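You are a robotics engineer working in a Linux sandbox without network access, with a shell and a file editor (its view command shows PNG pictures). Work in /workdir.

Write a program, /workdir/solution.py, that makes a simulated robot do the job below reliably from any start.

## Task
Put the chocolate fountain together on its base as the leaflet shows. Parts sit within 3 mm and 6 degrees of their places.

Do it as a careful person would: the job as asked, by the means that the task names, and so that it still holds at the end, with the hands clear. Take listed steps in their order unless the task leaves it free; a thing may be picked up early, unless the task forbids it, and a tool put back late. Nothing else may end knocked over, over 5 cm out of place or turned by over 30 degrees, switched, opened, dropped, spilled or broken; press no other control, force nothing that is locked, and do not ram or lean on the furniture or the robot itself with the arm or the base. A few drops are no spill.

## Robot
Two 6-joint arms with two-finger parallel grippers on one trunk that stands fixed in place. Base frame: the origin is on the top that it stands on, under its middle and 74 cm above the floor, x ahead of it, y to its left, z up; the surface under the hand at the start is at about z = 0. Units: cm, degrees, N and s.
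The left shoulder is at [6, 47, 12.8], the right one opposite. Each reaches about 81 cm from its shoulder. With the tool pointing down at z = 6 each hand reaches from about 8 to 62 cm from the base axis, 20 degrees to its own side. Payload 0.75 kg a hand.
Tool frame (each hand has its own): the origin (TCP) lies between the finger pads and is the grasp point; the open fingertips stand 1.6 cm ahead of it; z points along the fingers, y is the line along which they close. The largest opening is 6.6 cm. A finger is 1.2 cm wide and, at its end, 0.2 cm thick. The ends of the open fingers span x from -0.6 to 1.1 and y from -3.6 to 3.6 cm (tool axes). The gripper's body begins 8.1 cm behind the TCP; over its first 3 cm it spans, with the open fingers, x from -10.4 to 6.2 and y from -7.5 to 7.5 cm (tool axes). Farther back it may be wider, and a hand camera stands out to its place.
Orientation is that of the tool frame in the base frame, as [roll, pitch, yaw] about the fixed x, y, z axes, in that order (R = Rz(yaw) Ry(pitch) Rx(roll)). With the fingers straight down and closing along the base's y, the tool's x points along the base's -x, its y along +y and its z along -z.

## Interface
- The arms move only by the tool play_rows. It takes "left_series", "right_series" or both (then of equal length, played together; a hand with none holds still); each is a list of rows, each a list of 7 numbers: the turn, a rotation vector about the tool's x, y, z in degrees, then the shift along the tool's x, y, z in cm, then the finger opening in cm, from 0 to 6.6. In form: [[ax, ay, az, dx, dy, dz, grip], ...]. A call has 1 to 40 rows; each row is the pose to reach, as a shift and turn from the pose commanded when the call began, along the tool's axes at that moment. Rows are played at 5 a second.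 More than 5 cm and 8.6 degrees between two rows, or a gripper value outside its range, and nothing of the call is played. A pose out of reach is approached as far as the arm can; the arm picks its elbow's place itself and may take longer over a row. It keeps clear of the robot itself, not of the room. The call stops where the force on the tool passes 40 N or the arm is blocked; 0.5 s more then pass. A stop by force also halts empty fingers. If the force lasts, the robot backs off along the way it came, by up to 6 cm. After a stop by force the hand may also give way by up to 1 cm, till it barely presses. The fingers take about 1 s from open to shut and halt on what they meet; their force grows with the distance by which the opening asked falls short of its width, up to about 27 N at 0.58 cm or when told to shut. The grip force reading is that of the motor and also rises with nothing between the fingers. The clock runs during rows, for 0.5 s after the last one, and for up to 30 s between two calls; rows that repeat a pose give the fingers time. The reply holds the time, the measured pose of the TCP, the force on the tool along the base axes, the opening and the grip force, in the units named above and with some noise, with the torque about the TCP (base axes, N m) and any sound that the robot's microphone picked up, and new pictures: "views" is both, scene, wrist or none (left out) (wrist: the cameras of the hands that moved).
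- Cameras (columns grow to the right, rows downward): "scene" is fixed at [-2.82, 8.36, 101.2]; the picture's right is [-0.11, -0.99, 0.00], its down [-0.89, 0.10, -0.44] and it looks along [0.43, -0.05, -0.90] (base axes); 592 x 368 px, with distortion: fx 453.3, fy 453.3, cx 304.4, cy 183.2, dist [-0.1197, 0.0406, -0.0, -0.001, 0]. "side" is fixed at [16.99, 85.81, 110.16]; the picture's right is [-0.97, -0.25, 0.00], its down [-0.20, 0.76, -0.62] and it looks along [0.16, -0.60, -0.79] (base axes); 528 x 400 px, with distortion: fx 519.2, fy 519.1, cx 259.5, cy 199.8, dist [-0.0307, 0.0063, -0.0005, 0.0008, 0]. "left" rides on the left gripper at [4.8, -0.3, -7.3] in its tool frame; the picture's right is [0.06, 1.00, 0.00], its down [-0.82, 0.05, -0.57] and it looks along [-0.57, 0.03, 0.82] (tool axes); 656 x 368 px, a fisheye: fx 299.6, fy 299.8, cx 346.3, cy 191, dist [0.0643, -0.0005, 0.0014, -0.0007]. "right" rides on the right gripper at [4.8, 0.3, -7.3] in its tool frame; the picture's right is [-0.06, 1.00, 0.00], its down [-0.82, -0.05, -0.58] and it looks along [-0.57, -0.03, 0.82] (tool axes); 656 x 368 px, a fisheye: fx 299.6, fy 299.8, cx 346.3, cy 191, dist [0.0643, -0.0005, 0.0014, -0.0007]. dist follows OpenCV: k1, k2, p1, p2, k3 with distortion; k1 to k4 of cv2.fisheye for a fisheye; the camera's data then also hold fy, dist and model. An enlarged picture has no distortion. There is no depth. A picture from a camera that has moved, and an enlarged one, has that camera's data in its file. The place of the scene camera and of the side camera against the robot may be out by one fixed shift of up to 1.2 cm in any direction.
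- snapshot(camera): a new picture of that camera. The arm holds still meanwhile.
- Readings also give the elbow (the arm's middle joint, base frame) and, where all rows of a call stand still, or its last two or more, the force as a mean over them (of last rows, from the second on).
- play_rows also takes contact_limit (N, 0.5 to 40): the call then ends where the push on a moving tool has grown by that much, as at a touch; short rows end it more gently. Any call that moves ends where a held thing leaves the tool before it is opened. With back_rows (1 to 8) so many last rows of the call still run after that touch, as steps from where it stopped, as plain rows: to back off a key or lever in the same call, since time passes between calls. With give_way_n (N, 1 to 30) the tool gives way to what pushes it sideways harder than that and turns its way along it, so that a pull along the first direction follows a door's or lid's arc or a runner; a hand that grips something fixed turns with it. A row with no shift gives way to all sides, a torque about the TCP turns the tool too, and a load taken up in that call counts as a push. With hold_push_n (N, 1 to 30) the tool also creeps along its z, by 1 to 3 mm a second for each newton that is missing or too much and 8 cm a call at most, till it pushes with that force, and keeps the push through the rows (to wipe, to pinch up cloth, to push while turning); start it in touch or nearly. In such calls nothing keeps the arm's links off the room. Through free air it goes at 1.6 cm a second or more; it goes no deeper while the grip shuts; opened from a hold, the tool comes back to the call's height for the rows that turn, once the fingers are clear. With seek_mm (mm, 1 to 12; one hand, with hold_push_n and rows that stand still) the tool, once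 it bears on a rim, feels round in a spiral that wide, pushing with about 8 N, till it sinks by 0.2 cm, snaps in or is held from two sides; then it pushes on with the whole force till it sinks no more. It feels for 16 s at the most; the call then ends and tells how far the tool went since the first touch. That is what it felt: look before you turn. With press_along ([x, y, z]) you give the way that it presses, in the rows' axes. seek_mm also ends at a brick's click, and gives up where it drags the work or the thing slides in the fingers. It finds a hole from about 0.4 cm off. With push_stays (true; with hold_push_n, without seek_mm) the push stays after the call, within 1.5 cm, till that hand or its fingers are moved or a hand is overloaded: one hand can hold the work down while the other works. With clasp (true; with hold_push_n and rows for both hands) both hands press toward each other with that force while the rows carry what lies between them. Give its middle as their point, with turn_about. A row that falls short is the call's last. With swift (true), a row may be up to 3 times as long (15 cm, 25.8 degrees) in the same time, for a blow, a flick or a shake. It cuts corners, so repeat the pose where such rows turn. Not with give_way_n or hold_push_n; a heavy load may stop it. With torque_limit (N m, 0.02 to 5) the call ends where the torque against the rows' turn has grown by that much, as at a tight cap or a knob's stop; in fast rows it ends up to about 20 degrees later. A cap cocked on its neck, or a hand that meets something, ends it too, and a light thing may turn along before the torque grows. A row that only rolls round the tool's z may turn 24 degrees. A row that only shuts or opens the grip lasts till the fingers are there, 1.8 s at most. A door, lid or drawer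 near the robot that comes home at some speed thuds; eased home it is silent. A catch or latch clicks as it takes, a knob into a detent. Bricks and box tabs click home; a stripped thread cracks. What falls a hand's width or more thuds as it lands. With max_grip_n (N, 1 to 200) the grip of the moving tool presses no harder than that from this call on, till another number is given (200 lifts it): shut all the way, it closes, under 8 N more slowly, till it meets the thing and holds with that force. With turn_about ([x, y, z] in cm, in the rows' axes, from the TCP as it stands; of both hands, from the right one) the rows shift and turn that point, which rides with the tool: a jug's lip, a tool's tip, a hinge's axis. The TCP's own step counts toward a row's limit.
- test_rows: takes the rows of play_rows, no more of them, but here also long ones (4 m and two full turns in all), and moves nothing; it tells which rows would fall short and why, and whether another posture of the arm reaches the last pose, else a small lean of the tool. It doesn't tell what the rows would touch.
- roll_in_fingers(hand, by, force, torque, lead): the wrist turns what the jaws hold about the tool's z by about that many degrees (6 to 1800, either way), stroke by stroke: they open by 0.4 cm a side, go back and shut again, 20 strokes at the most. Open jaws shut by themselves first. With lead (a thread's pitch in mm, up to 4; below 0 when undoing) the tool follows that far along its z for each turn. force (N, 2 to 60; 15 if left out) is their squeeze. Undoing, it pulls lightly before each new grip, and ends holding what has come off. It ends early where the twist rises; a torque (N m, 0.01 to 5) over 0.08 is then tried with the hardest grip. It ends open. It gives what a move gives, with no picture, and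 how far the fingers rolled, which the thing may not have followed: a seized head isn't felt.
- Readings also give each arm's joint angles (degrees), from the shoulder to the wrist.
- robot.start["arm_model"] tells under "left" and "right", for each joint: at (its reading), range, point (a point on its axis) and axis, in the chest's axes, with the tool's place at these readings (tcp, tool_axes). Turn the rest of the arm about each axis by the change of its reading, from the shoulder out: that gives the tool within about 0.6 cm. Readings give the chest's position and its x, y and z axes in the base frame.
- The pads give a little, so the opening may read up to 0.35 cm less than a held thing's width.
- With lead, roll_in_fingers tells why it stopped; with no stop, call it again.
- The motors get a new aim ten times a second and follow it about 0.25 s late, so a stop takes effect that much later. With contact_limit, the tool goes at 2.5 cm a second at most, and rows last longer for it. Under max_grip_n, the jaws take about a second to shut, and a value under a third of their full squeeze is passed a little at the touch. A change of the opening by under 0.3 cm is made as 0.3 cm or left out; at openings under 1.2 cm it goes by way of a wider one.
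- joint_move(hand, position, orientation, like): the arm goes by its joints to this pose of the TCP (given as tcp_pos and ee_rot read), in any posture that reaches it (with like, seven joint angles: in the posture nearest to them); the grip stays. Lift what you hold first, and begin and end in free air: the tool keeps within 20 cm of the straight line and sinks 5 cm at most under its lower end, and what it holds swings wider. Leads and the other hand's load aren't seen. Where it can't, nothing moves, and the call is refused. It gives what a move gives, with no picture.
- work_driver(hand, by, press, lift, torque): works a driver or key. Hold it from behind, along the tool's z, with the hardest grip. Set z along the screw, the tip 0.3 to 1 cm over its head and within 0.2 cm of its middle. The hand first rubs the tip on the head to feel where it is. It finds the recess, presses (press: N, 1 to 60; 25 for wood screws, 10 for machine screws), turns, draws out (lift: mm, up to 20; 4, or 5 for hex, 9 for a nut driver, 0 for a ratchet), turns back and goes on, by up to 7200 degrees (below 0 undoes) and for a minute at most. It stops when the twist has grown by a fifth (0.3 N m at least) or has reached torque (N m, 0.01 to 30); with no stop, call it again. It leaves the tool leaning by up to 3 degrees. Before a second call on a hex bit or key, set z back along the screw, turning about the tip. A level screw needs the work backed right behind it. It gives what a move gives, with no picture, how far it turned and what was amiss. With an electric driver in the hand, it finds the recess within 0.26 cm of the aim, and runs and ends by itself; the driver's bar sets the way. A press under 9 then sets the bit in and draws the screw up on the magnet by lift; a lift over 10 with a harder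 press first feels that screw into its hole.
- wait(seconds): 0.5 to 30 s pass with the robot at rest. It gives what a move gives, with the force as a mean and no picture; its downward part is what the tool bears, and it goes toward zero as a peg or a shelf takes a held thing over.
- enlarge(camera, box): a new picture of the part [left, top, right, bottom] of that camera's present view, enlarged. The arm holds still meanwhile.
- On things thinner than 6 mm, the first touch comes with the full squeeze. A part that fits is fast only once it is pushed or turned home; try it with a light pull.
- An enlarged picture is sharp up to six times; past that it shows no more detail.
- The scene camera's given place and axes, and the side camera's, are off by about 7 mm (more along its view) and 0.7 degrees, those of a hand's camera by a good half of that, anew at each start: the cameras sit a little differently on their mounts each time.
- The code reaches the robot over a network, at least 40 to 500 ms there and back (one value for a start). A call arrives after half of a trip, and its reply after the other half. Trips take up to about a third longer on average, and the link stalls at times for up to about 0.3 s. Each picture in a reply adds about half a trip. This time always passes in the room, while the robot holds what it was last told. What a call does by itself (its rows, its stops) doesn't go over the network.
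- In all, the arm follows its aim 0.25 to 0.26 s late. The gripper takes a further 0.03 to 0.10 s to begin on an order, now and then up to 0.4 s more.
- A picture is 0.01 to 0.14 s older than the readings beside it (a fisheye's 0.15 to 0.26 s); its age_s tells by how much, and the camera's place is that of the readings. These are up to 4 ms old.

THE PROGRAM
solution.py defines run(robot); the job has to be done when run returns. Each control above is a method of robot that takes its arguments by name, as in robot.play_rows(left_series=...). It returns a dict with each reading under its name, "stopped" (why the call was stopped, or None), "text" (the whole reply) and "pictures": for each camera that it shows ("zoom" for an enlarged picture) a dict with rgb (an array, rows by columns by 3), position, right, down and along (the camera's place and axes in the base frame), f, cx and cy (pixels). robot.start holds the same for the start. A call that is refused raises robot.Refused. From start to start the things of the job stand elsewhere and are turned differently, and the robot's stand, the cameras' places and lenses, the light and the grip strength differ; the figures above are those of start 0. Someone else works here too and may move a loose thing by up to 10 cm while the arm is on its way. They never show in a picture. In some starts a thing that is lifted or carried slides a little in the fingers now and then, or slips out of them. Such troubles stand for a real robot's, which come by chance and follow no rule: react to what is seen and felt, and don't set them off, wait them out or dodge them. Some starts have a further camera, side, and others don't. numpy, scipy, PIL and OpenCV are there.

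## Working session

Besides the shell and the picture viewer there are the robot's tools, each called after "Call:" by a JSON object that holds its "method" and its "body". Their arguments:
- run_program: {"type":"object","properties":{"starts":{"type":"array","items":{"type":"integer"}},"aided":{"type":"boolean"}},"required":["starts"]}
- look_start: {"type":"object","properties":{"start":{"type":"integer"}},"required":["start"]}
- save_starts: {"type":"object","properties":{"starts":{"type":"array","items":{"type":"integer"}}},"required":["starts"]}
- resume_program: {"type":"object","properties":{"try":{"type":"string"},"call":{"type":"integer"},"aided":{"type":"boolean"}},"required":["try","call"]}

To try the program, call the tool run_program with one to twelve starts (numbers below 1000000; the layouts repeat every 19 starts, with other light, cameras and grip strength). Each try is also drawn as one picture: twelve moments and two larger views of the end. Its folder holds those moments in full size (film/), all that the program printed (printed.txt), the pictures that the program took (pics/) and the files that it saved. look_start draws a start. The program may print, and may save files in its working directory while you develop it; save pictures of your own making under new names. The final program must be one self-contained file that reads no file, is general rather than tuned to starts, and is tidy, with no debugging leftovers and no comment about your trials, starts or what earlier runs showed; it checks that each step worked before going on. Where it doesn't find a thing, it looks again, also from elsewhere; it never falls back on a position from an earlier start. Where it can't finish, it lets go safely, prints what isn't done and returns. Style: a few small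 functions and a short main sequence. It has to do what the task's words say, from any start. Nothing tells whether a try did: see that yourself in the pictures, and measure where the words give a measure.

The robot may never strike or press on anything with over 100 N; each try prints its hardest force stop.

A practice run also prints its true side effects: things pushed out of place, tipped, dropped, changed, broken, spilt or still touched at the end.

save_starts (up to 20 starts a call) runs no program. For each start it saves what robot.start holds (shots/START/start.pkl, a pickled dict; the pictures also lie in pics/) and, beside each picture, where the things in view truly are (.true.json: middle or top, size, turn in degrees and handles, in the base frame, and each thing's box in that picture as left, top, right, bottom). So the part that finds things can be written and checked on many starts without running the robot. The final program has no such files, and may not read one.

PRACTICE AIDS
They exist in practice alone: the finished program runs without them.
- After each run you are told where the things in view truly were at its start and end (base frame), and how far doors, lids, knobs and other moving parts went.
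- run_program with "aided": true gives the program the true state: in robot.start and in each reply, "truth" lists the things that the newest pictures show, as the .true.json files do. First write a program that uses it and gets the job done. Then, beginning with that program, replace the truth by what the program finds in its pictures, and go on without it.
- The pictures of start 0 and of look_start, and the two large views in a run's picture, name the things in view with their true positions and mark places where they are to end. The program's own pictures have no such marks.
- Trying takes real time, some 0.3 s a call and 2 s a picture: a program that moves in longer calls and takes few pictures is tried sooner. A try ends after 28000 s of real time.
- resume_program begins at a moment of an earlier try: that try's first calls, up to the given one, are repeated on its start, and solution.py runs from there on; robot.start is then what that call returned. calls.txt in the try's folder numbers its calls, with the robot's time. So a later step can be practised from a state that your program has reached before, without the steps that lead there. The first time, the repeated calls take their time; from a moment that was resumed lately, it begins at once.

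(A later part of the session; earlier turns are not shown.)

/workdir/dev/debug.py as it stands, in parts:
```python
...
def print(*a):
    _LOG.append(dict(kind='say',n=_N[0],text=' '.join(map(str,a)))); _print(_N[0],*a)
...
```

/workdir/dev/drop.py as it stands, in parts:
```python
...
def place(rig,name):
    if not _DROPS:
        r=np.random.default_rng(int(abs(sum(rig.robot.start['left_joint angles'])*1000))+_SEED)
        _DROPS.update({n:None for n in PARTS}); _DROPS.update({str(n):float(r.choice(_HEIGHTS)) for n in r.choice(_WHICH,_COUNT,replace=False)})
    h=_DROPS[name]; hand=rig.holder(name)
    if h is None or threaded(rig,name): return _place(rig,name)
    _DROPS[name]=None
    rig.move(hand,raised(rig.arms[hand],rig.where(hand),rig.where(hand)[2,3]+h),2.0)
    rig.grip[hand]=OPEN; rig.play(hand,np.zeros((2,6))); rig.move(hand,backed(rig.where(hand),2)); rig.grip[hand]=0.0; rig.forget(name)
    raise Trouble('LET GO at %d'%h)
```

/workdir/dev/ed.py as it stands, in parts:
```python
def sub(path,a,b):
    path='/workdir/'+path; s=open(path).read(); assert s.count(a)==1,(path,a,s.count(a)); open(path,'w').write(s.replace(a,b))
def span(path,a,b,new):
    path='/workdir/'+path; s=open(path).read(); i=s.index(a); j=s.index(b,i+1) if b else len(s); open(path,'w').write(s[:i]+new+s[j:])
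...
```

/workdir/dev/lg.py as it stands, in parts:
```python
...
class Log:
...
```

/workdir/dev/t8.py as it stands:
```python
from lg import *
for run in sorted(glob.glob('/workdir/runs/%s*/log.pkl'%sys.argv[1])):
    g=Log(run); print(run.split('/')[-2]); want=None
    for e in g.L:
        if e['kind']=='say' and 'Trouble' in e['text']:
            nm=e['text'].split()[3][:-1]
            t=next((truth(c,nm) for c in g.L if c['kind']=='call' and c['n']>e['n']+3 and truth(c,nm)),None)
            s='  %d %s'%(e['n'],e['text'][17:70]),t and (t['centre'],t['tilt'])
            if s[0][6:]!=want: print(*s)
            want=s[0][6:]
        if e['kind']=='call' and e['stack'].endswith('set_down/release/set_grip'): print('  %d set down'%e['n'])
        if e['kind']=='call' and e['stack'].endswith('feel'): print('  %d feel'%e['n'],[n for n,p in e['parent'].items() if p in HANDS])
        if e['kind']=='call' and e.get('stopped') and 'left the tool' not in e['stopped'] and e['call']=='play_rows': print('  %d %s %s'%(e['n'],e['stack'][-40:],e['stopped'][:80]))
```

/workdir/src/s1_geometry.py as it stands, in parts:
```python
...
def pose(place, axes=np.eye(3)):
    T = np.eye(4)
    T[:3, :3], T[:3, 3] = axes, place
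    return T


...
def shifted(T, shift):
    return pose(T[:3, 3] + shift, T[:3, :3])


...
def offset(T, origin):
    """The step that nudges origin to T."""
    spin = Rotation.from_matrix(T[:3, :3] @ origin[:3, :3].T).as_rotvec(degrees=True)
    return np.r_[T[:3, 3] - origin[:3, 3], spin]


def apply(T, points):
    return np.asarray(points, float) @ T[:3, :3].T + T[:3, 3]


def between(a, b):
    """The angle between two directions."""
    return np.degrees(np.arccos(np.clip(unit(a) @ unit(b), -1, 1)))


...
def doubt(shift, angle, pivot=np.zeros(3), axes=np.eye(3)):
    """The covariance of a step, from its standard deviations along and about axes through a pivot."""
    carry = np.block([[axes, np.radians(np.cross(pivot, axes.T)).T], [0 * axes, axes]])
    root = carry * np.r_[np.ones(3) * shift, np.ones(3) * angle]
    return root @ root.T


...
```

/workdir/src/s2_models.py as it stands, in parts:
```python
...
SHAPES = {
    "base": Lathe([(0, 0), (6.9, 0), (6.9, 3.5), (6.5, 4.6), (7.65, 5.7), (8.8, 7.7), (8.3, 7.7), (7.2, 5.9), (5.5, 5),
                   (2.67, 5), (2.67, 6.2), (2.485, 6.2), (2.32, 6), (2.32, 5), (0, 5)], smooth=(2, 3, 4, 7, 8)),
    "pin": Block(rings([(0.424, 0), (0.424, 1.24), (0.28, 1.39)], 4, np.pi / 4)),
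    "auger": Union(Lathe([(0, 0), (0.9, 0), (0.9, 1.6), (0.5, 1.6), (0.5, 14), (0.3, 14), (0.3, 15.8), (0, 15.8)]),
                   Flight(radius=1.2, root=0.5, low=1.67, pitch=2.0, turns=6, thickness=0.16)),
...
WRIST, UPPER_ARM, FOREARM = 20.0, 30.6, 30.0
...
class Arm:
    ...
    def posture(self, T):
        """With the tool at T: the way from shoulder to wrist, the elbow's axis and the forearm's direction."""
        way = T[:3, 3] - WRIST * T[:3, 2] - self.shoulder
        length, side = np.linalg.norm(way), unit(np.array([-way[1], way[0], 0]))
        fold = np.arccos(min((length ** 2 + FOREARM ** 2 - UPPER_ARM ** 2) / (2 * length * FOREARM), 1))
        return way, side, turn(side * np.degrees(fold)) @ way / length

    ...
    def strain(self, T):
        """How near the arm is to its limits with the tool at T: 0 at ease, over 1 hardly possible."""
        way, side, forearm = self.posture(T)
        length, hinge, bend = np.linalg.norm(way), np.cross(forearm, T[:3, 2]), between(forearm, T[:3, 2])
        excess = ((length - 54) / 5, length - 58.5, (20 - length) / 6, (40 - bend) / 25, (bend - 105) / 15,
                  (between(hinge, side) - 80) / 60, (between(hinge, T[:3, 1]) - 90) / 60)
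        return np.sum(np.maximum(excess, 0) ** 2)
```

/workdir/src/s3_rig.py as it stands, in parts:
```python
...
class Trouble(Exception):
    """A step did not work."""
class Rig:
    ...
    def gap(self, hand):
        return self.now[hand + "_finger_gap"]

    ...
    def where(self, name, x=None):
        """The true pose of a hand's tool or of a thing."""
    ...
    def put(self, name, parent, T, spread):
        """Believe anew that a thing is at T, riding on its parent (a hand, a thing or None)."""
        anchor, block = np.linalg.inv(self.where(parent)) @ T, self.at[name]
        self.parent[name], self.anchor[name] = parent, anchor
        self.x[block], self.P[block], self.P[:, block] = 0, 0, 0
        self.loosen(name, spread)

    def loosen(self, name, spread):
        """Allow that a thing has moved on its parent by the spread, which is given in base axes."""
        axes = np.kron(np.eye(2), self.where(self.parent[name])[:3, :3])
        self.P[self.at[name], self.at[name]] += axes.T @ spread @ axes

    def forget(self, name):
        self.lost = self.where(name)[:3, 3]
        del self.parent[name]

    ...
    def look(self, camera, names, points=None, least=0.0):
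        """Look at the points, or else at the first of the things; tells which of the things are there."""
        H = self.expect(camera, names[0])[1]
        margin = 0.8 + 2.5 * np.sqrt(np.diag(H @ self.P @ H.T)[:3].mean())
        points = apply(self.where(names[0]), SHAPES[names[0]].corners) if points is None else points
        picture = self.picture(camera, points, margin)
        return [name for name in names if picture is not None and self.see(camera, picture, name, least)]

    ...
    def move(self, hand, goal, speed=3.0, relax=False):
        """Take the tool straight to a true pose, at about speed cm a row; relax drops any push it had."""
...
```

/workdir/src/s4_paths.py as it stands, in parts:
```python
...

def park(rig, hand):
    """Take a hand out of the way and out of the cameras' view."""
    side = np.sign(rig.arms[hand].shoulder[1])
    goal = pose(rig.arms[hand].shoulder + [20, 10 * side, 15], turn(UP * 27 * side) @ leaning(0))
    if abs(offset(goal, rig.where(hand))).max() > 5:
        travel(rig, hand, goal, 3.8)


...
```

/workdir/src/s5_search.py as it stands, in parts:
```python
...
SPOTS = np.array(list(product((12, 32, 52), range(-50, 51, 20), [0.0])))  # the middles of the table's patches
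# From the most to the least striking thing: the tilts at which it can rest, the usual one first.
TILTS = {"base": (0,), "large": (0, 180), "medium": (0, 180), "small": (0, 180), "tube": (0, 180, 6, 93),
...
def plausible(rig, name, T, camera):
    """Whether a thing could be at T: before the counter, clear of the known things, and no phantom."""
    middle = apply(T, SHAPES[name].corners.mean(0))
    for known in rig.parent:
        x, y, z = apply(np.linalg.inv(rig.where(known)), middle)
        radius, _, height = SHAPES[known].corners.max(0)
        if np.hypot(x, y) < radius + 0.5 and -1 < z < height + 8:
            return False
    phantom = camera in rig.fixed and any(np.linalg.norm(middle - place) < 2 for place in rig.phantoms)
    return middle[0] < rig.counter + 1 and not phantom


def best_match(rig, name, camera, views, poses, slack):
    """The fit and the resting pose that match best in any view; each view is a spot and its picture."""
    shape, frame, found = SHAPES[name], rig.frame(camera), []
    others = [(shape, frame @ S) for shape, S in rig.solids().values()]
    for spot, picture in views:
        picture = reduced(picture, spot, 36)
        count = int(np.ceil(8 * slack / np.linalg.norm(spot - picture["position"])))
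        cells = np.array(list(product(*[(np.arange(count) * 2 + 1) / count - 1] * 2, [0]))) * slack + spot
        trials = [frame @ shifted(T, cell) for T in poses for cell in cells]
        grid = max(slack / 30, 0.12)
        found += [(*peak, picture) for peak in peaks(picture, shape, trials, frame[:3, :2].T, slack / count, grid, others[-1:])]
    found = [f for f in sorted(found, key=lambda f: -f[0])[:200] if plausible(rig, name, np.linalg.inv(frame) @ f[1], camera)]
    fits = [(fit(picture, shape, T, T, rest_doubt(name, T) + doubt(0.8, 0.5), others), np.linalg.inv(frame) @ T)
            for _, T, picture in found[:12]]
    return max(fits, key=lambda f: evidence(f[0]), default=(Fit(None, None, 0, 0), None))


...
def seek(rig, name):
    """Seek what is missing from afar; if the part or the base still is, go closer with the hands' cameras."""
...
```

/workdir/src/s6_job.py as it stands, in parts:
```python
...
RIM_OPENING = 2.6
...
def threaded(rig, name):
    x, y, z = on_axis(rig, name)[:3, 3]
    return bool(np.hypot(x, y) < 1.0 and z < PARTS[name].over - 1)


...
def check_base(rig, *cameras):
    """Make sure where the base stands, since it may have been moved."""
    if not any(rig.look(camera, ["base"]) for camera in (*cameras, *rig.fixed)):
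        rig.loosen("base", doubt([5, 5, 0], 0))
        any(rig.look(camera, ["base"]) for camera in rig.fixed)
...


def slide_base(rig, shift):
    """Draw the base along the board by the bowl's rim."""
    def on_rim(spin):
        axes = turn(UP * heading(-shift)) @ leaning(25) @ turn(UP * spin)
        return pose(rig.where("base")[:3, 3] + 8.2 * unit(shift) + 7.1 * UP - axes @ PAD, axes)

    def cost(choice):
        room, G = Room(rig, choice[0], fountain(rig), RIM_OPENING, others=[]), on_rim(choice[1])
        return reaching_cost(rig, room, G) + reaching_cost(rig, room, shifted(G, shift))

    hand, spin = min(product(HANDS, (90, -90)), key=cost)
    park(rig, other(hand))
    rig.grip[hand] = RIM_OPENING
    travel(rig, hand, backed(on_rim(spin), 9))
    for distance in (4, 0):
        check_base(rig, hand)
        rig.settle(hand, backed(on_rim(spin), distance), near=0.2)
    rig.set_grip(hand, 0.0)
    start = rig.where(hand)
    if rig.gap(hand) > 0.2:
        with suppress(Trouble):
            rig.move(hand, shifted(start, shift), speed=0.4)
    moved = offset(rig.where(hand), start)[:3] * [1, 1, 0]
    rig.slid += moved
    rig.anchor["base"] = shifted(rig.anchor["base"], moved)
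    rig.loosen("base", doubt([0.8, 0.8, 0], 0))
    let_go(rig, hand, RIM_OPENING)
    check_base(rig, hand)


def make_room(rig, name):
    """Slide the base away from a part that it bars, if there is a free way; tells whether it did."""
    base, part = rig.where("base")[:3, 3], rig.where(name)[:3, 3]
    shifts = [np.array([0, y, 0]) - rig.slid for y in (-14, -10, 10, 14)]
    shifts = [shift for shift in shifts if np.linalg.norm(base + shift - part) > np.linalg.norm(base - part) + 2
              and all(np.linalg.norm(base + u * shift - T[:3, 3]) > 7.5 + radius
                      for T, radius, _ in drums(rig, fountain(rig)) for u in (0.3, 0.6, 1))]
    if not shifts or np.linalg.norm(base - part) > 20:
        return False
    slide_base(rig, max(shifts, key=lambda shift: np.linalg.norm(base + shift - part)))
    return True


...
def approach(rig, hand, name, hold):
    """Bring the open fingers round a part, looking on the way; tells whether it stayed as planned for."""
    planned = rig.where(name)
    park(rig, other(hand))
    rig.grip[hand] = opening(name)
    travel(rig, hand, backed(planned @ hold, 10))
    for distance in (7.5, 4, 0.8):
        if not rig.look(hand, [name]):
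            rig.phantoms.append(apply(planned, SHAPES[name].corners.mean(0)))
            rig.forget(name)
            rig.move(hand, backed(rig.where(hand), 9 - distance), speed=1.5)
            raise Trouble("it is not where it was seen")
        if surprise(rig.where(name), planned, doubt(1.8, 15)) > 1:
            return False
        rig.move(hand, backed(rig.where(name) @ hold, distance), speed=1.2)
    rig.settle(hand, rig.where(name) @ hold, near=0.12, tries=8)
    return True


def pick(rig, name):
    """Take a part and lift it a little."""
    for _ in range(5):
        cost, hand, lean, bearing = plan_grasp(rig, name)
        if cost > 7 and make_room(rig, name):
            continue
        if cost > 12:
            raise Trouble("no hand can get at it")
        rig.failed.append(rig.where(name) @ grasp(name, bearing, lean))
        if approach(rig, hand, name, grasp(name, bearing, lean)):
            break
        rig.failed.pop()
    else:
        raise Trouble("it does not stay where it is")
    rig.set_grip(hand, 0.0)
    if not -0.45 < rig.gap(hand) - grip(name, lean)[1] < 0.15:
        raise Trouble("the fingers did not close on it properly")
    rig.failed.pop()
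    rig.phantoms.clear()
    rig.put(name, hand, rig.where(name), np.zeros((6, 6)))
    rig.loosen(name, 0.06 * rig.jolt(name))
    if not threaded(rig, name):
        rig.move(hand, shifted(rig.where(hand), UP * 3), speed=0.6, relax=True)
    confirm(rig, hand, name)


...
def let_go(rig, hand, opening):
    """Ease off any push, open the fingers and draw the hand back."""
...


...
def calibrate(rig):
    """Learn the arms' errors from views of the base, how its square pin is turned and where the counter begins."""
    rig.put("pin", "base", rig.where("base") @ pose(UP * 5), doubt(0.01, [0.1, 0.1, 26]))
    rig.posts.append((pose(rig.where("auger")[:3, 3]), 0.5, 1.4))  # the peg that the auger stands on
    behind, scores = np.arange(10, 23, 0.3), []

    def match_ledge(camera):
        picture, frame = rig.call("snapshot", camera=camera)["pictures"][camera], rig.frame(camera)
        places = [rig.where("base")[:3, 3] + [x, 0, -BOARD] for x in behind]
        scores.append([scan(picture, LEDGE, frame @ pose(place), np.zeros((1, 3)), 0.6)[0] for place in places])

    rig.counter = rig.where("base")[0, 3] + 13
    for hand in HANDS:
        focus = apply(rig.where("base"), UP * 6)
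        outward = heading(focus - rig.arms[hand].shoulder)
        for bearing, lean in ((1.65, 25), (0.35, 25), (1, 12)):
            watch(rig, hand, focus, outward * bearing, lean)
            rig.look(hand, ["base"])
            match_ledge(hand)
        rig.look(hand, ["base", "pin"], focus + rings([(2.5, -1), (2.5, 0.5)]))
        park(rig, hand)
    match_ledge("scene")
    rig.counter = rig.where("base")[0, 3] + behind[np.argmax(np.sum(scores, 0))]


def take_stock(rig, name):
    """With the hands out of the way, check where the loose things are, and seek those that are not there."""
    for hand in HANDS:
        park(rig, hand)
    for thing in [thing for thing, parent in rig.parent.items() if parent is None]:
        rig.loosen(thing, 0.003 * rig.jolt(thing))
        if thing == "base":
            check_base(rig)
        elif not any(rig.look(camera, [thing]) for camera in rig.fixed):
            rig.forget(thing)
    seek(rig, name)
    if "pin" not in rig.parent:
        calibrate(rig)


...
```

```bash
cd /workdir; cp -r src src_016; cat dev/ed.py; cat build.sh; cd dev; cat > /tmp/e1.py <<'EOF'
from ed import *
sub(M,"fold = np.arccos(min((length ** 2 + FOREARM ** 2 - UPPER_ARM ** 2) / (2 * length * FOREARM), 1))",
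      "fold = np.arccos(np.clip((length ** 2 + FOREARM ** 2 - UPPER_ARM ** 2) / (2 * length * FOREARM), -1, 1))")
sub(S,"""    for known in rig.parent:
        x, y, z = apply(np.linalg.inv(rig.where(known)), middle)""","""    for known in set(rig.parent) - {name}:
        x, y, z = apply(np.linalg.inv(rig.where(known)), middle)""")
sub(S,"""    phantom = camera in rig.fixed and any(np.linalg.norm(middle - place) < 2 for place in rig.phantoms)
    return middle[0] < rig.counter + 1 and not phantom""","""    phantom = camera in rig.fixed and any(np.linalg.norm(middle - place) < 2 for place in rig.phantoms)
    counter = min(rig.counter, rig.where("base")[0, 3] + BEHIND[-1]) if "base" in rig.parent else rig.counter
    return middle[0] < counter + 1 and not phantom""")
sub(S,"""# From the most to the least striking""","""BEHIND = np.arange(10, 24, 0.3)  # how far behind the base the counter may begin
# From the most to the least striking""")
sub(J,"""    rig.posts.append((pose(rig.where("auger")[:3, 3]), 0.5, 1.4))  # the peg that the auger stands on
    behind, scores = np.arange(10, 23, 0.3), []
""","""    scores = []
""")
sub(J,"for x in behind]","for x in BEHIND]")
sub(J,"+ behind[np.argmax","+ BEHIND[np.argmax")
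sub(J,"""        park(rig, hand)
    for thing in [thing""","""        park(rig, hand)
    if "pin" not in rig.parent:
        seek(rig, "base")
        calibrate(rig)
    for thing in [thing""")
sub(J,"""        elif not any(rig.look(camera, [thing]) for camera in rig.fixed):
            rig.forget(thing)
    seek(rig, name)
    if "pin" not in rig.parent:
        calibrate(rig)
""","""        elif rig.where(thing)[0, 3] > rig.counter + 2 or not any(rig.look(camera, [thing]) for camera in rig.fixed):
            rig.forget(thing)
    seek(rig, name)
""")
sub(S,"""    for known in set(rig.parent) - {name}:""","""    for known in rig.parent:""")
sub(J,"""        if cost > 12:
            raise Trouble("no hand can get at it")""","""        if cost > 12:
            dismiss(rig, name)
            raise Trouble("no hand can get at it")""")
sub(J,"""            rig.phantoms.append(apply(planned, SHAPES[name].corners.mean(0)))
            rig.forget(name)
""","""            dismiss(rig, name)
""")
sub(S,"""def best_match(""","""def dismiss(rig, name):
    \"\"\"Forget where a thing seemed to be, and don't take it to be there again when looking from afar.\"\"\"
    rig.phantoms.append(apply(rig.where(name), SHAPES[name].corners.mean(0)))
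    rig.forget(name)


def best_match(""")
sub(J,"""    rig.put(name, hand, rig.where(name), np.zeros((6, 6)))
""","""    if name == "auger" and rig.where(name)[2, 2] > 0.9 and not threaded(rig, name):
        rig.posts.append((rig.where(name), 0.5, 1.4))  # the peg that it stands on
    rig.put(name, hand, rig.where(name), np.zeros((6, 6)))
""")
span(J,"    start = rig.where(hand)\n    if rig.gap(hand) > 0.2:","\n\ndef make_room","""    before, start = rig.where("base"), rig.where(hand)
    if rig.gap(hand) > 0.2:
        with suppress(Trouble):
            rig.move(hand, shifted(start, shift), speed=0.4)
    rig.anchor["base"] = shifted(before, offset(rig.where(hand), start)[:3] * [1, 1, 0])
    rig.loosen("base", doubt([0.8, 0.8, 0], 0))
    with suppress(Trouble):
        let_go(rig, hand, RIM_OPENING)
        check_base(rig, hand)
    rig.slid += offset(rig.where("base"), before)[:3]
""")
EOF
PYTHONPATH=. python3 /tmp/e1.py; cd ..; diff -r src_016 src | head -120
```

```text
def sub(path,a,b):
    path='/workdir/'+path; s=open(path).read(); assert s.count(a)==1,(path,a,s.count(a)); open(path,'w').write(s.replace(a,b))
def span(path,a,b,new):
    path='/workdir/'+path; s=open(path).read(); i=s.index(a); j=s.index(b,i+1) if b else len(s); open(path,'w').write(s[:i]+new+s[j:])
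G,M,R,P,S,J='src/s1_geometry.py','src/s2_models.py','src/s3_rig.py','src/s4_paths.py','src/s5_search.py','src/s6_job.py'
#!/bin/bash
cd /workdir; cat src/s*.py "$@" > solution.py; python3 -c "import ast;ast.parse(open('/workdir/solution.py').read())"; wc -l solution.py
diff -r src_016/s2_models.py src/s2_models.py
108c108
<         fold = np.arccos(min((length ** 2 + FOREARM ** 2 - UPPER_ARM ** 2) / (2 * length * FOREARM), 1))
---
>         fold = np.arccos(np.clip((length ** 2 + FOREARM ** 2 - UPPER_ARM ** 2) / (2 * length * FOREARM), -1, 1))
diff -r src_016/s5_search.py src/s5_search.py
5a6
> BEHIND = np.arange(10, 24, 0.3)  # how far behind the base the counter may begin
40c41,48
<     return middle[0] < rig.counter + 1 and not phantom
---
>     counter = min(rig.counter, rig.where("base")[0, 3] + BEHIND[-1]) if "base" in rig.parent else rig.counter
>     return middle[0] < counter + 1 and not phantom
> 
> 
> def dismiss(rig, name):
>     """Forget where a thing seemed to be, and don't take it to be there again when looking from afar."""
>     rig.phantoms.append(apply(rig.where(name), SHAPES[name].corners.mean(0)))
>     rig.forget(name)
diff -r src_016/s6_job.py src/s6_job.py
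119c119
<     start = rig.where(hand)
---
>     before, start = rig.where("base"), rig.where(hand)
123,125c123
<     moved = offset(rig.where(hand), start)[:3] * [1, 1, 0]
<     rig.slid += moved
<     rig.anchor["base"] = shifted(rig.anchor["base"], moved)
---
>     rig.anchor["base"] = shifted(before, offset(rig.where(hand), start)[:3] * [1, 1, 0])
127,128c125,128
<     let_go(rig, hand, RIM_OPENING)
<     check_base(rig, hand)
---
>     with suppress(Trouble):
>         let_go(rig, hand, RIM_OPENING)
>         check_base(rig, hand)
>     rig.slid += offset(rig.where("base"), before)[:3]
162,163c162
<             rig.phantoms.append(apply(planned, SHAPES[name].corners.mean(0)))
<             rig.forget(name)
---
>             dismiss(rig, name)
179a179
>             dismiss(rig, name)
191a192,193
>     if name == "auger" and rig.where(name)[2, 2] > 0.9 and not threaded(rig, name):
>         rig.posts.append((rig.where(name), 0.5, 1.4))  # the peg that it stands on
347,348c349
<     rig.posts.append((pose(rig.where("auger")[:3, 3]), 0.5, 1.4))  # the peg that the auger stands on
<     behind, scores = np.arange(10, 23, 0.3), []
---
>     scores = []
352c353
<         places = [rig.where("base")[:3, 3] + [x, 0, -BOARD] for x in behind]
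---
>         places = [rig.where("base")[:3, 3] + [x, 0, -BOARD] for x in BEHIND]
366c367
<     rig.counter = rig.where("base")[0, 3] + behind[np.argmax(np.sum(scores, 0))]
---
>     rig.counter = rig.where("base")[0, 3] + BEHIND[np.argmax(np.sum(scores, 0))]
372a374,376
>     if "pin" not in rig.parent:
>         seek(rig, "base")
>         calibrate(rig)
377c381
<         elif not any(rig.look(camera, [thing]) for camera in rig.fixed):
---
>         elif rig.where(thing)[0, 3] > rig.counter + 2 or not any(rig.look(camera, [thing]) for camera in rig.fixed):
380,381d383
<     if "pin" not in rig.parent:
<         calibrate(rig)
```

```bash
cd /workdir/dev; cat > /tmp/e2.py <<'EOF'
from ed import *
sub(J,"""        seek(rig, "base")
        calibrate(rig)""","""        for tall in ("auger", "tube"):
            seek(rig, tall)
        calibrate(rig)""")
EOF
PYTHONPATH=. python3 /tmp/e2.py; cd ..; ./build.sh dev/debug.py
```

```text
1491 solution.py
```

Call:
{"method": "run_program", "body": {"starts": [18,20,22,24,25,26], "aided": true}}

```text
start 18: the program ran to its end; ended at 916 s after 520 calls; force stops 0; side effects: none; picture: runs/017_start18/film.png
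truly, at the start (base frame, cm): chocolate fountain base middle [31.7, 8.1, 4.9], turned -110.0 degrees; fountain auger middle [41.1, 22.5, 8.9], turned -89.0 degrees; fountain tube middle [47.5, 3.2, 8.5], turned 78.0 degrees; large fountain tier middle [44.2, 32.0, 2.6], turned -173.0 degrees; medium fountain tier middle [30.0, -20.6, 2.6], turned -89.0 degrees; small fountain tier middle [46.8, -17.7, 2.6], turned -121.0 degrees; auger guide middle [48.0, 16.1, 1.9], turned 176.0 degrees; fountain crown middle [29.9, -7.6, 2.8], turned -89.0 degrees; blue parts board middle [35.2, 7.4, 1.2], turned -89.0 degrees; fountain leaflet middle [68.0, 21.2, 28.6], turned -91.0 degrees
truly, at the end (base frame, cm): chocolate fountain base middle [31.7, 8.1, 4.9], turned -110.0 degrees; fountain auger middle [31.7, 8.1, 13.9], turned -113.0 degrees; fountain tube middle [31.8, 8.1, 13.5], turned 99.0 degrees; large fountain tier middle [31.8, 8.1, 11.7], turned 171.0 degrees; medium fountain tier middle [31.7, 8.1, 14.9], turned -118.0 degrees; small fountain tier middle [31.8, 8.2, 18.1], turned -66.0 degrees; auger guide middle [31.7, 8.1, 21.3], turned -180.0 degrees; fountain crown middle [31.8, 8.1, 21.4], turned -42.0 degrees
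truly, parts that move: waffle iron lid turns from 0 (shut) to 100 (open) degrees: -0 at the start, -0 to -0 on the way, -0 at the end; waffle iron dial turns from 0 (shut) to 90 (open) degrees: 0 at the start, 0 to 0 on the way, 0 at the end; top baking drawer slides from 0 (shut) to 392 (open) mm: 0 at the start, 0 to 0 on the way, 0 at the end
520 The fountain is assembled.
520 calls 520 pics 235 cpu 112 clock 915.7

start 20: the program ran to its end; ended at 938 s after 660 calls; force stops 0; side effects: none; picture: runs/017_start20/film.png
truly, at the start (base frame, cm): chocolate fountain base middle [31.1, 10.5, 4.9], turned 91.0 degrees; fountain auger middle [42.6, 23.9, 8.9], turned -90.0 degrees; fountain tube middle [45.8, 3.7, 8.5], turned -176.0 degrees; large fountain tier middle [40.5, 38.8, 2.6], turned 25.0 degrees; medium fountain tier middle [29.4, -25.4, 2.6], turned 79.0 degrees; small fountain tier middle [43.5, -17.1, 2.6], turned 90.0 degrees; auger guide middle [34.6, 26.5, 1.9], turned 21.0 degrees; fountain crown middle [26.9, -6.9, 2.8], turned -105.0 degrees; blue parts board middle [36.5, 8.9, 1.2], turned -90.0 degrees; fountain leaflet middle [67.3, 20.2, 28.6], turned -86.0 degrees; waffle iron lid middle [72.0, -9.9, 24.2], turned to -0.0 degrees (shut 0.0, open 100.0); waffle iron middle [72.0, -11.6, 18.9], turned 180.0 degrees; waffle iron cord middle [68.0, -27.0, 16.9]; waffle iron plug middle [69.0, -32.3, 24.3], turned 180.0 degrees
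truly, at the end (base frame, cm): chocolate fountain base middle [31.1, 10.4, 4.9], turned 91.0 degrees; fountain auger middle [31.1, 10.4, 13.9], turned -88.0 degrees; fountain tube middle [31.1, 10.4, 13.5], turned 168.0 degrees; large fountain tier middle [31.1, 10.4, 11.7], turned 4.0 degrees; medium fountain tier middle [31.2, 10.3, 14.9], turned 77.0 degrees; small fountain tier middle [31.1, 10.4, 18.1], turned 125.0 degrees; auger guide middle [31.1, 10.4, 21.3], turned 18.0 degrees; fountain crown middle [31.1, 10.4, 21.4], turned -105.0 degrees
truly, parts that move: waffle iron lid turns from 0 (shut) to 100 (open) degrees: -0 at the start, -0 to -0 on the way, -0 at the end; top baking drawer slides from 0 (shut) to 392 (open) mm: 0 at the start, 0 to 0 on the way, 0 at the end; waffle iron dial turns from 0 (shut) to 90 (open) degrees: 0 at the start, 0 to 0 on the way, 0 at the end
261 Trouble with the large: it slipped out of the fingers.
456 Trouble with the small: it slipped out of the fingers.
660 The fountain is assembled.
660 calls 660 pics 301 cpu 150 clock 938.3

start 22: the program ran to its end; ended at 728 s after 508 calls; force stops 0; side effects: none; picture: runs/017_start22/film.png
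truly, at the start (base frame, cm): chocolate fountain base middle [37.4, 6.4, 4.9], turned -91.0 degrees; fountain auger middle [42.5, 21.4, 8.9], turned -91.0 degrees; fountain tube middle [50.6, 21.5, 8.4], turned 172.0 degrees; large fountain tier middle [30.0, 43.1, 2.6], turned -110.0 degrees; medium fountain tier middle [29.5, -30.0, 2.6], turned 65.0 degrees; small fountain tier middle [43.1, -31.2, 2.6], turned 69.0 degrees; auger guide middle [32.4, 23.9, 1.9], turned -177.0 degrees; fountain crown middle [30.7, -8.5, 2.8], turned -91.0 degrees; blue parts board middle [36.4, 6.4, 1.2], turned -91.0 degrees; fountain leaflet middle [65.8, 22.3, 28.6], turned -83.0 degrees; waffle iron lid middle [72.0, -9.9, 24.2], turned to -0.0 degrees (shut 0.0, open 100.0); waffle iron middle [72.0, -11.6, 18.9], turned 180.0 degrees; waffle iron cord middle [68.0, -27.0, 16.9]; waffle iron plug middle [69.0, -32.3, 24.3], turned 180.0 degrees
truly, at the end (base frame, cm): chocolate fountain base middle [37.4, 6.4, 4.9], turned -91.0 degrees; fountain auger middle [37.4, 6.4, 13.9], turned -91.0 degrees; fountain tube middle [37.4, 6.4, 13.5], turned 156.0 degrees; large fountain tier middle [37.5, 6.4, 11.7], turned -127.0 degrees; medium fountain tier middle [37.5, 6.4, 14.9], turned 124.0 degrees; small fountain tier middle [37.4, 6.4, 18.1], turned 144.0 degrees; auger guide middle [37.5, 6.4, 21.3], turned -159.0 degrees; fountain crown middle [37.5, 6.4, 21.4], turned -92.0 degrees
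truly, parts that move: waffle iron lid turns from 0 (shut) to 100 (open) degrees: -0 at the start, -0 to -0 on the way, -0 at the end; top baking drawer slides from 0 (shut) to 392 (open) mm: 0 at the start, 0 to 0 on the way, 0 at the end; waffle iron dial turns from 0 (shut) to 90 (open) degrees: 0 at the start, 0 to 0 on the way, 0 at the end
508 The fountain is assembled.
508 calls 508 pics 215 cpu 119 clock 727.6

start 24: the program ran to its end; ended at 671 s after 526 calls; force stops 0; side effects: none; picture: runs/017_start24/film.png
truly, at the start (base frame, cm): chocolate fountain base middle [37.5, 9.0, 4.9], turned -90.0 degrees; fountain auger middle [42.5, 24.0, 8.9], turned -90.0 degrees; fountain tube middle [41.3, -9.3, 8.5], turned 39.0 degrees; large fountain tier middle [23.2, 27.2, 2.5], turned 97.0 degrees; medium fountain tier middle [29.5, -21.5, 2.6], turned -47.0 degrees; small fountain tier middle [47.2, -20.6, 2.6], turned 97.0 degrees; auger guide middle [50.9, 26.1, 1.1], turned -66.0 degrees; fountain crown middle [29.1, -9.7, 2.8], turned -175.0 degrees; blue parts board middle [36.5, 9.0, 1.2], turned -90.0 degrees; fountain leaflet middle [64.5, 22.0, 28.6], turned -95.0 degrees; waffle iron lid middle [72.0, -9.8, 24.2], turned to -0.0 degrees (shut 0.0, open 100.0)
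truly, at the end (base frame, cm): chocolate fountain base middle [37.5, 9.0, 4.9], turned -90.0 degrees; fountain auger middle [37.5, 9.0, 13.9], turned -91.0 degrees; fountain tube middle [37.6, 9.0, 13.5], turned 53.0 degrees; large fountain tier middle [37.6, 9.0, 11.7], turned 96.0 degrees; medium fountain tier middle [37.5, 9.0, 14.9], turned -4.0 degrees; small fountain tier middle [37.6, 9.1, 18.1], turned 171.0 degrees; auger guide middle [37.5, 9.0, 21.3], turned -69.0 degrees; fountain crown middle [37.6, 9.0, 21.4], turned -175.0 degrees
truly, parts that move: waffle iron lid turns from 0 (shut) to 100 (open) degrees: -0 at the start, -0 to -0 on the way, -0 at the end; top baking drawer slides from 0 (shut) to 392 (open) mm: 0 at the start, 0 to 0 on the way, 0 at the end; second baking drawer slides from 0 (shut) to 392 (open) mm: 0 at the start, 0 to 0 on the way, 0 at the end
526 The fountain is assembled.
526 calls 526 pics 220 cpu 124 clock 670.7

start 25: the program ran to its end; ended at 813 s after 507 calls; force stops 0; side effects: none; picture: runs/017_start25/film.png
truly, at the start (base frame, cm): chocolate fountain base middle [34.6, 6.1, 4.9], turned -17.0 degrees; fountain auger middle [37.5, 24.0, 8.9], turned -90.0 degrees; fountain tube middle [35.5, -10.9, 8.5], turned 69.0 degrees; large fountain tier middle [26.3, 39.8, 2.6], turned -147.0 degrees; medium fountain tier middle [23.6, -17.9, 2.6], turned 17.0 degrees; small fountain tier middle [40.1, -23.5, 2.6], turned 45.0 degrees; auger guide middle [41.9, 29.8, 1.9], turned -143.0 degrees; fountain crown middle [17.1, -1.5, 2.3], turned 144.0 degrees; fountain leaflet middle [61.0, 19.3, 28.6], turned -86.0 degrees; blue parts board middle [31.5, 9.0, 1.2], turned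 -90.0 degrees; waffle iron cord middle [63.0, -27.0, 16.9]; waffle iron lid middle [67.0, -9.9, 24.2], turned to -0.0 degrees (shut 0.0, open 100.0); waffle iron middle [67.0, -11.6, 18.9], turned 180.0 degrees; waffle iron plug middle [64.0, -32.3, 24.3], turned 180.0 degrees; waffle iron dial middle [72.8, -1.3, 18.9], turned to 0.0 degrees (shut 0.0, open 90.0)
truly, at the end (base frame, cm): chocolate fountain base middle [34.6, 6.1, 4.9], turned -17.0 degrees; fountain auger middle [34.6, 6.1, 13.9], turned -107.0 degrees; fountain tube middle [34.6, 6.1, 13.5], turned 85.0 degrees; large fountain tier middle [34.7, 6.1, 11.7], turned 169.0 degrees; medium fountain tier middle [34.7, 6.1, 14.9], turned 2.0 degrees; small fountain tier middle [34.6, 6.0, 18.1], turned 105.0 degrees; auger guide middle [34.6, 6.1, 21.3], turned -159.0 degrees; fountain crown middle [34.6, 6.1, 21.4], turned 74.0 degrees
truly, parts that move: waffle iron lid turns from 0 (shut) to 100 (open) degrees: -0 at the start, -0 to -0 on the way, -0 at the end; waffle iron dial turns from 0 (shut) to 90 (open) degrees: 0 at the start, 0 to 0 on the way, 0 at the end; top baking drawer slides from 0 (shut) to 392 (open) mm: 0 at the start, 0 to 0 on the way, 0 at the end
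457 Trouble with the crown: the arm met something or came to its limit.
507 The fountain is assembled.
507 calls 507 pics 219 cpu 115 clock 813.0

start 26: the program ran to its end; ended at 815 s after 514 calls; force stops 0; side effects: none; picture: runs/017_start26/film.png
truly, at the start (base frame, cm): chocolate fountain base middle [35.2, 9.7, 4.9], turned 100.0 degrees; fountain auger middle [43.1, 23.0, 8.9], turned -90.0 degrees; fountain tube middle [50.8, -5.5, 8.4], turned -41.0 degrees; large fountain tier middle [35.9, 38.9, 2.6], turned 6.0 degrees; medium fountain tier middle [28.9, -25.9, 2.6], turned -24.0 degrees; small fountain tier middle [43.8, -27.2, 2.6], turned 28.0 degrees; auger guide middle [49.0, 28.9, 1.9], turned -141.0 degrees; fountain crown middle [26.9, -10.1, 2.8], turned -165.0 degrees; blue parts board middle [36.9, 8.0, 1.2], turned -90.0 degrees; fountain leaflet middle [65.4, 20.8, 28.6], turned -96.0 degrees; waffle iron lid middle [72.0, -9.8, 24.2], turned to -0.0 degrees (shut 0.0, open 100.0); waffle iron middle [72.0, -11.5, 18.9], turned 180.0 degrees
truly, at the end (base frame, cm): chocolate fountain base middle [35.3, 9.7, 4.9], turned 100.0 degrees; fountain auger middle [35.2, 9.7, 13.9], turned -79.0 degrees; fountain tube middle [35.3, 9.8, 13.5], turned -11.0 degrees; large fountain tier middle [35.3, 9.7, 11.7], turned -10.0 degrees; medium fountain tier middle [35.3, 9.8, 14.9], turned -40.0 degrees; small fountain tier middle [35.3, 9.8, 18.1], turned 102.0 degrees; auger guide middle [35.3, 9.7, 21.3], turned -139.0 degrees; fountain crown middle [35.3, 9.8, 21.4], turned -166.0 degrees
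truly, parts that move: waffle iron lid turns from 0 (shut) to 100 (open) degrees: -0 at the start, -0 to -0 on the way, -0 at the end; waffle iron dial turns from 0 (shut) to 90 (open) degrees: 0 at the start, 0 to 0 on the way, 0 at the end; top baking drawer slides from 0 (shut) to 392 (open) mm: 0 at the start, 0 to 0 on the way, 0 at the end; second baking drawer slides from 0 (shut) to 392 (open) mm: 0 at the start, 0 to 0 on the way, 0 at the end
514 The fountain is assembled.
514 calls 514 pics 221 cpu 117 clock 814.6
```

```bash
cd /workdir/dev; python3 t8.py 017; python3 lg.py 017_start25 445 470 call,say,see | cut -c1-200; python3 - <<'EOF'
from lg import *
g=Log('017_start25')
for e in g.L:
    if e['kind']=='call' and 455<=e['n']<=457: print(e['n'],e['stopped'],e['text'][:400].replace('\n',' | '), e['left_joint angles'], e['right_joint angles'])
EOF
```

```text
017_start18
017_start20
  261 large: it slipped out of the fingers. ([40.3, 38.8, 2.6], 0)
  456 small: it slipped out of the fingers. ([36.2, -7.3, 2.6], 0)
  592 feel ['guide']
017_start22
017_start24
017_start25
  457 crown: the arm met something or came to its limit. ([17.1, -1.5, 2.3], 21)
017_start26
445  see right guide  ok (0.42) 0.58 n101  m3   d[-0.03 0.26 -0.09][0.2 0.7 0.0] err[-0.33 -0.03 -0.01] tilt 0.7/0
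445  see right tube   ok  0.53 n80   m2   d[0.01 -0.14 0.12][-0.0 0.3 -0.0] err[-0.34 -0.08 0.04] tilt 0.3/0
445  see right base   NO  0.00 n0    m0   d[0.00 0.00 0.00][0.0 0.0 0.0] err[-0.36 -0.08 0.04] tilt 0.2/0
446  see left  guide  ok (0.68) 0.67 n186  m1   d[0.03 -0.02 -0.03][0.2 -0.1 -0.0] err[-0.33 -0.04 -0.01] tilt 0.5/0
446  see left  tube   ok  0.43 n64   m2   d[-0.02 0.01 -0.02][-0.0 -0.3 0.0] err[-0.34 -0.08 0.04] tilt 0.3/0
446  see left  base   ok  0.85 n39   m0   d[-0.02 0.02 0.07][0.0 -0.0 -0.0] err[-0.36 -0.07 0.04] tilt 0.2/0
447 L ce/release/let_go/move r2  c[0.06 -0.05 1.14] p[34.45 6.06 22.89] F[-0 0 4] g2.99  
448 L elease/let_go/set_grip r2  c[0.00 0.00 0.00] p[34.32 6.02 22.78] F[-0 1 -0] g5.39  
449 L ce/release/let_go/move r8  c[-5.29 0.08 8.21] p[28.98 6.02 29.47] F[2 -1 -1] g5.39  
450  see right guide  ok  0.86 n167  m3   d[-0.02 0.44 -0.23][0.2 0.1 -0.0] err[-0.26 0.18 -0.12] tilt 0.5/0
450  see right tube   NO  0.36 n98   m4   d[0.00 0.18 -0.16][0.2 0.3 0.1] err[-0.34 -0.07 0.04] tilt 0.3/0
451  see left  guide  ok  0.84 n165  m2   d[0.10 -0.21 0.13][-0.1 -0.2 -0.1] err[-0.25 0.06 -0.05] tilt 0.5/0
451  see left  tube   ok  0.62 n38   m2   d[-0.11 0.11 0.08][0.0 0.1 0.1] err[-0.33 -0.07 0.04] tilt 0.3/0
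452 L stock/park/travel/move r15 c[-24.10 45.02 -2.22] p[25.92 57.03 26.80] F[-1 -2 -2] g5.39  
453 R stock/park/travel/move r26 c[-31.47 24.72 22.80] p[25.08 -56.54 27.55] F[-1 1 -2] g6.17  
454  see scene base   ok  0.92 n310  m2   d[-0.28 -0.06 0.75][-0.0 -0.0 0.0] err[-0.36 -0.07 0.05] tilt 0.2/0
455  see scene crown  ok  0.76 n188  m0   d[0.02 0.01 -0.13][0.1 0.1 0.1] err[-0.38 0.04 0.37] tilt 21.4/21
456 L k/approach/travel/move r37 c[50.21 -0.51 -27.93] p[21.82 25.25 20.99] F[-2 3 -1] g6.59  
457 L k/approach/travel/move r5  c[2.00 4.39 0.71] p[22.56 29.45 21.86] F[2 -2 0] g6.59  
457 >>> Trouble with the crown: the arm met something or came to its limit.
458 L stock/park/travel/move r19 c[27.48 -1.28 7.93] p[25.84 57.18 27.83] F[-2 -1 -1] g6.59  
459  see scene base   ok  0.91 n310  m1   d[-0.28 -0.06 0.73][-0.0 -0.0 0.0] err[-0.36 -0.07 0.05] tilt 0.2/0
460  see scene crown  ok  0.76 n188  m0   d[0.02 0.00 -0.13][0.0 0.1 0.0] err[-0.37 0.05 0.34] tilt 21.3/21
461 R k/approach/travel/move r37 c[-0.27 -42.34 -33.94] p[19.61 -5.50 12.00] F[-1 -4 -2] g6.58  
462  see right crown  ok (0.67) 0.67 n357  m4   d[0.14 -0.12 -0.35][0.0 0.4 0.1] err[-0.26 0.06 0.06] tilt 21.0/21
463 R nce/pick/approach/move r3  c[-1.33 0.66 -1.41] p[18.50 -4.48 11.07] F[-0 -0 2] g6.58  
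464  see right crown  ok (0.67) 0.68 n371  m1   d[-0.01 -0.04 -0.01][-0.0 0.2 0.1] err[-0.24 0.06 0.06] tilt 21.0/21
465 R nce/pick/approach/move r4  c[-1.15 1.40 -3.07] p[17.42 -3.06 7.87] F[0 -0 2] g6.58  
466  see right crown  ok (0.64) 0.63 n356  m1   d[0.04 0.00 -0.02][0.0 0.1 0.1] err[-0.23 0.06 0.04] tilt 21.0/21
467 R nce/pick/approach/move r4  c[-0.94 1.32 -2.60] p[16.26 -1.86 5.18] F[-0 0 2] g6.58  
468 R k/approach/settle/move r2  c[0.01 0.60 -0.46] p[16.23 -1.57 4.45] F[-1 -3 1] g6.58  
469 R /advance/pick/set_grip r2  c[0.00 0.00 0.00] p[16.27 -1.45 4.44] F[-2 -4 0] g5.70  
470 R ount/advance/pick/move r8  c[0.11 -0.00 4.17] p[16.25 -1.49 7.30] F[-1 1 -3] g5.70 cro[18.18 2.94 -2.59] t21.1 
455 None 5.96 times; it has an f, cx and cy of its own [-29.7, -24.2, 0.0, 105.9, 3.0, 99.6, 1.0] [-27.5, -26.8, 0.0, 106.8, 0.1, 100.0, 3.2]
456 None clock: 717.9 | left_tcp_pos: [21.99, 25.22, 21.11] | left_ee_rot: [165.6, 8.5, -49.7] | left_wrist_force: [-2.3, 2.6, -1.1] | left_ft_torque: [0.09, 0.04, -0.04] | left_finger_gap: 6.59 | left_finger_force: 0.0 | left_joint angles: [43.8, -11.0, 0.0, 107.0, 13.5, 93.7, 174.9] | left_elbow: [6.09, 46.9, 43.41] | left hand out of reach, approached as far as the arm can: row 21 (row 21: joint 6 at its end (1 is at the [43.8, -11.0, 0.0, 107.0, 13.5, 93.7, 174.9] [-27.5, -26.8, 0.0, 106.6, 0.1, 100.0, 3.2]
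457 None clock: 719.7 | left_tcp_pos: [22.7, 29.43, 21.97] | left_ee_rot: [166.5, 4.8, -64.3] | left_wrist_force: [2.0, -1.6, 0.1] | left_ft_torque: [-0.08, -0.05, 0.02] | left_finger_gap: 6.59 | left_finger_force: 0.0 | left_joint angles: [38.2, -15.8, 0.0, 109.6, 10.1, 96.3, 154.7] | left_elbow: [4.1, 48.51, 43.28] | right_tcp_pos: [25.01, -56.86, 27.62] | right_ee_rot: [179.9, 0.2, 149.2] | right_wrist_force: [0.6, 0.5, -1.2 [38.2, -15.8, 0.0, 109.6, 10.1, 96.3, 154.7] [-27.5, -26.7, 0.0, 106.5, 0.1, 100.0, 3.2]
```

```bash
cd /workdir/dev; cat > /tmp/e3.py <<'EOF'
from ed import *
sub(M,"""        length, hinge, bend = np.linalg.norm(way), np.cross(forearm, T[:3, 2]), between(forearm, T[:3, 2])
""","""        length, hinge = np.linalg.norm(way), np.cross(forearm, T[:3, 2])
        twist, bend, roll = between(hinge, side), between(forearm, T[:3, 2]), between(hinge, T[:3, 1])
""")
sub(M,"""(between(hinge, side) - 80) / 60, (between(hinge, T[:3, 1]) - 90) / 60)""","""(twist - 80) / 60, (twist - 155) / 8, (roll - 90) / 60, (roll - 155) / 8)""")
EOF
PYTHONPATH=. python3 /tmp/e3.py; cd ..; ./build.sh dev/debug.py; df -h /workdir | tail -1; du -sh runs
```

```text
1492 solution.py
/dev/vda        252G  9.3G   72G  12% /
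6.4G	runs
```

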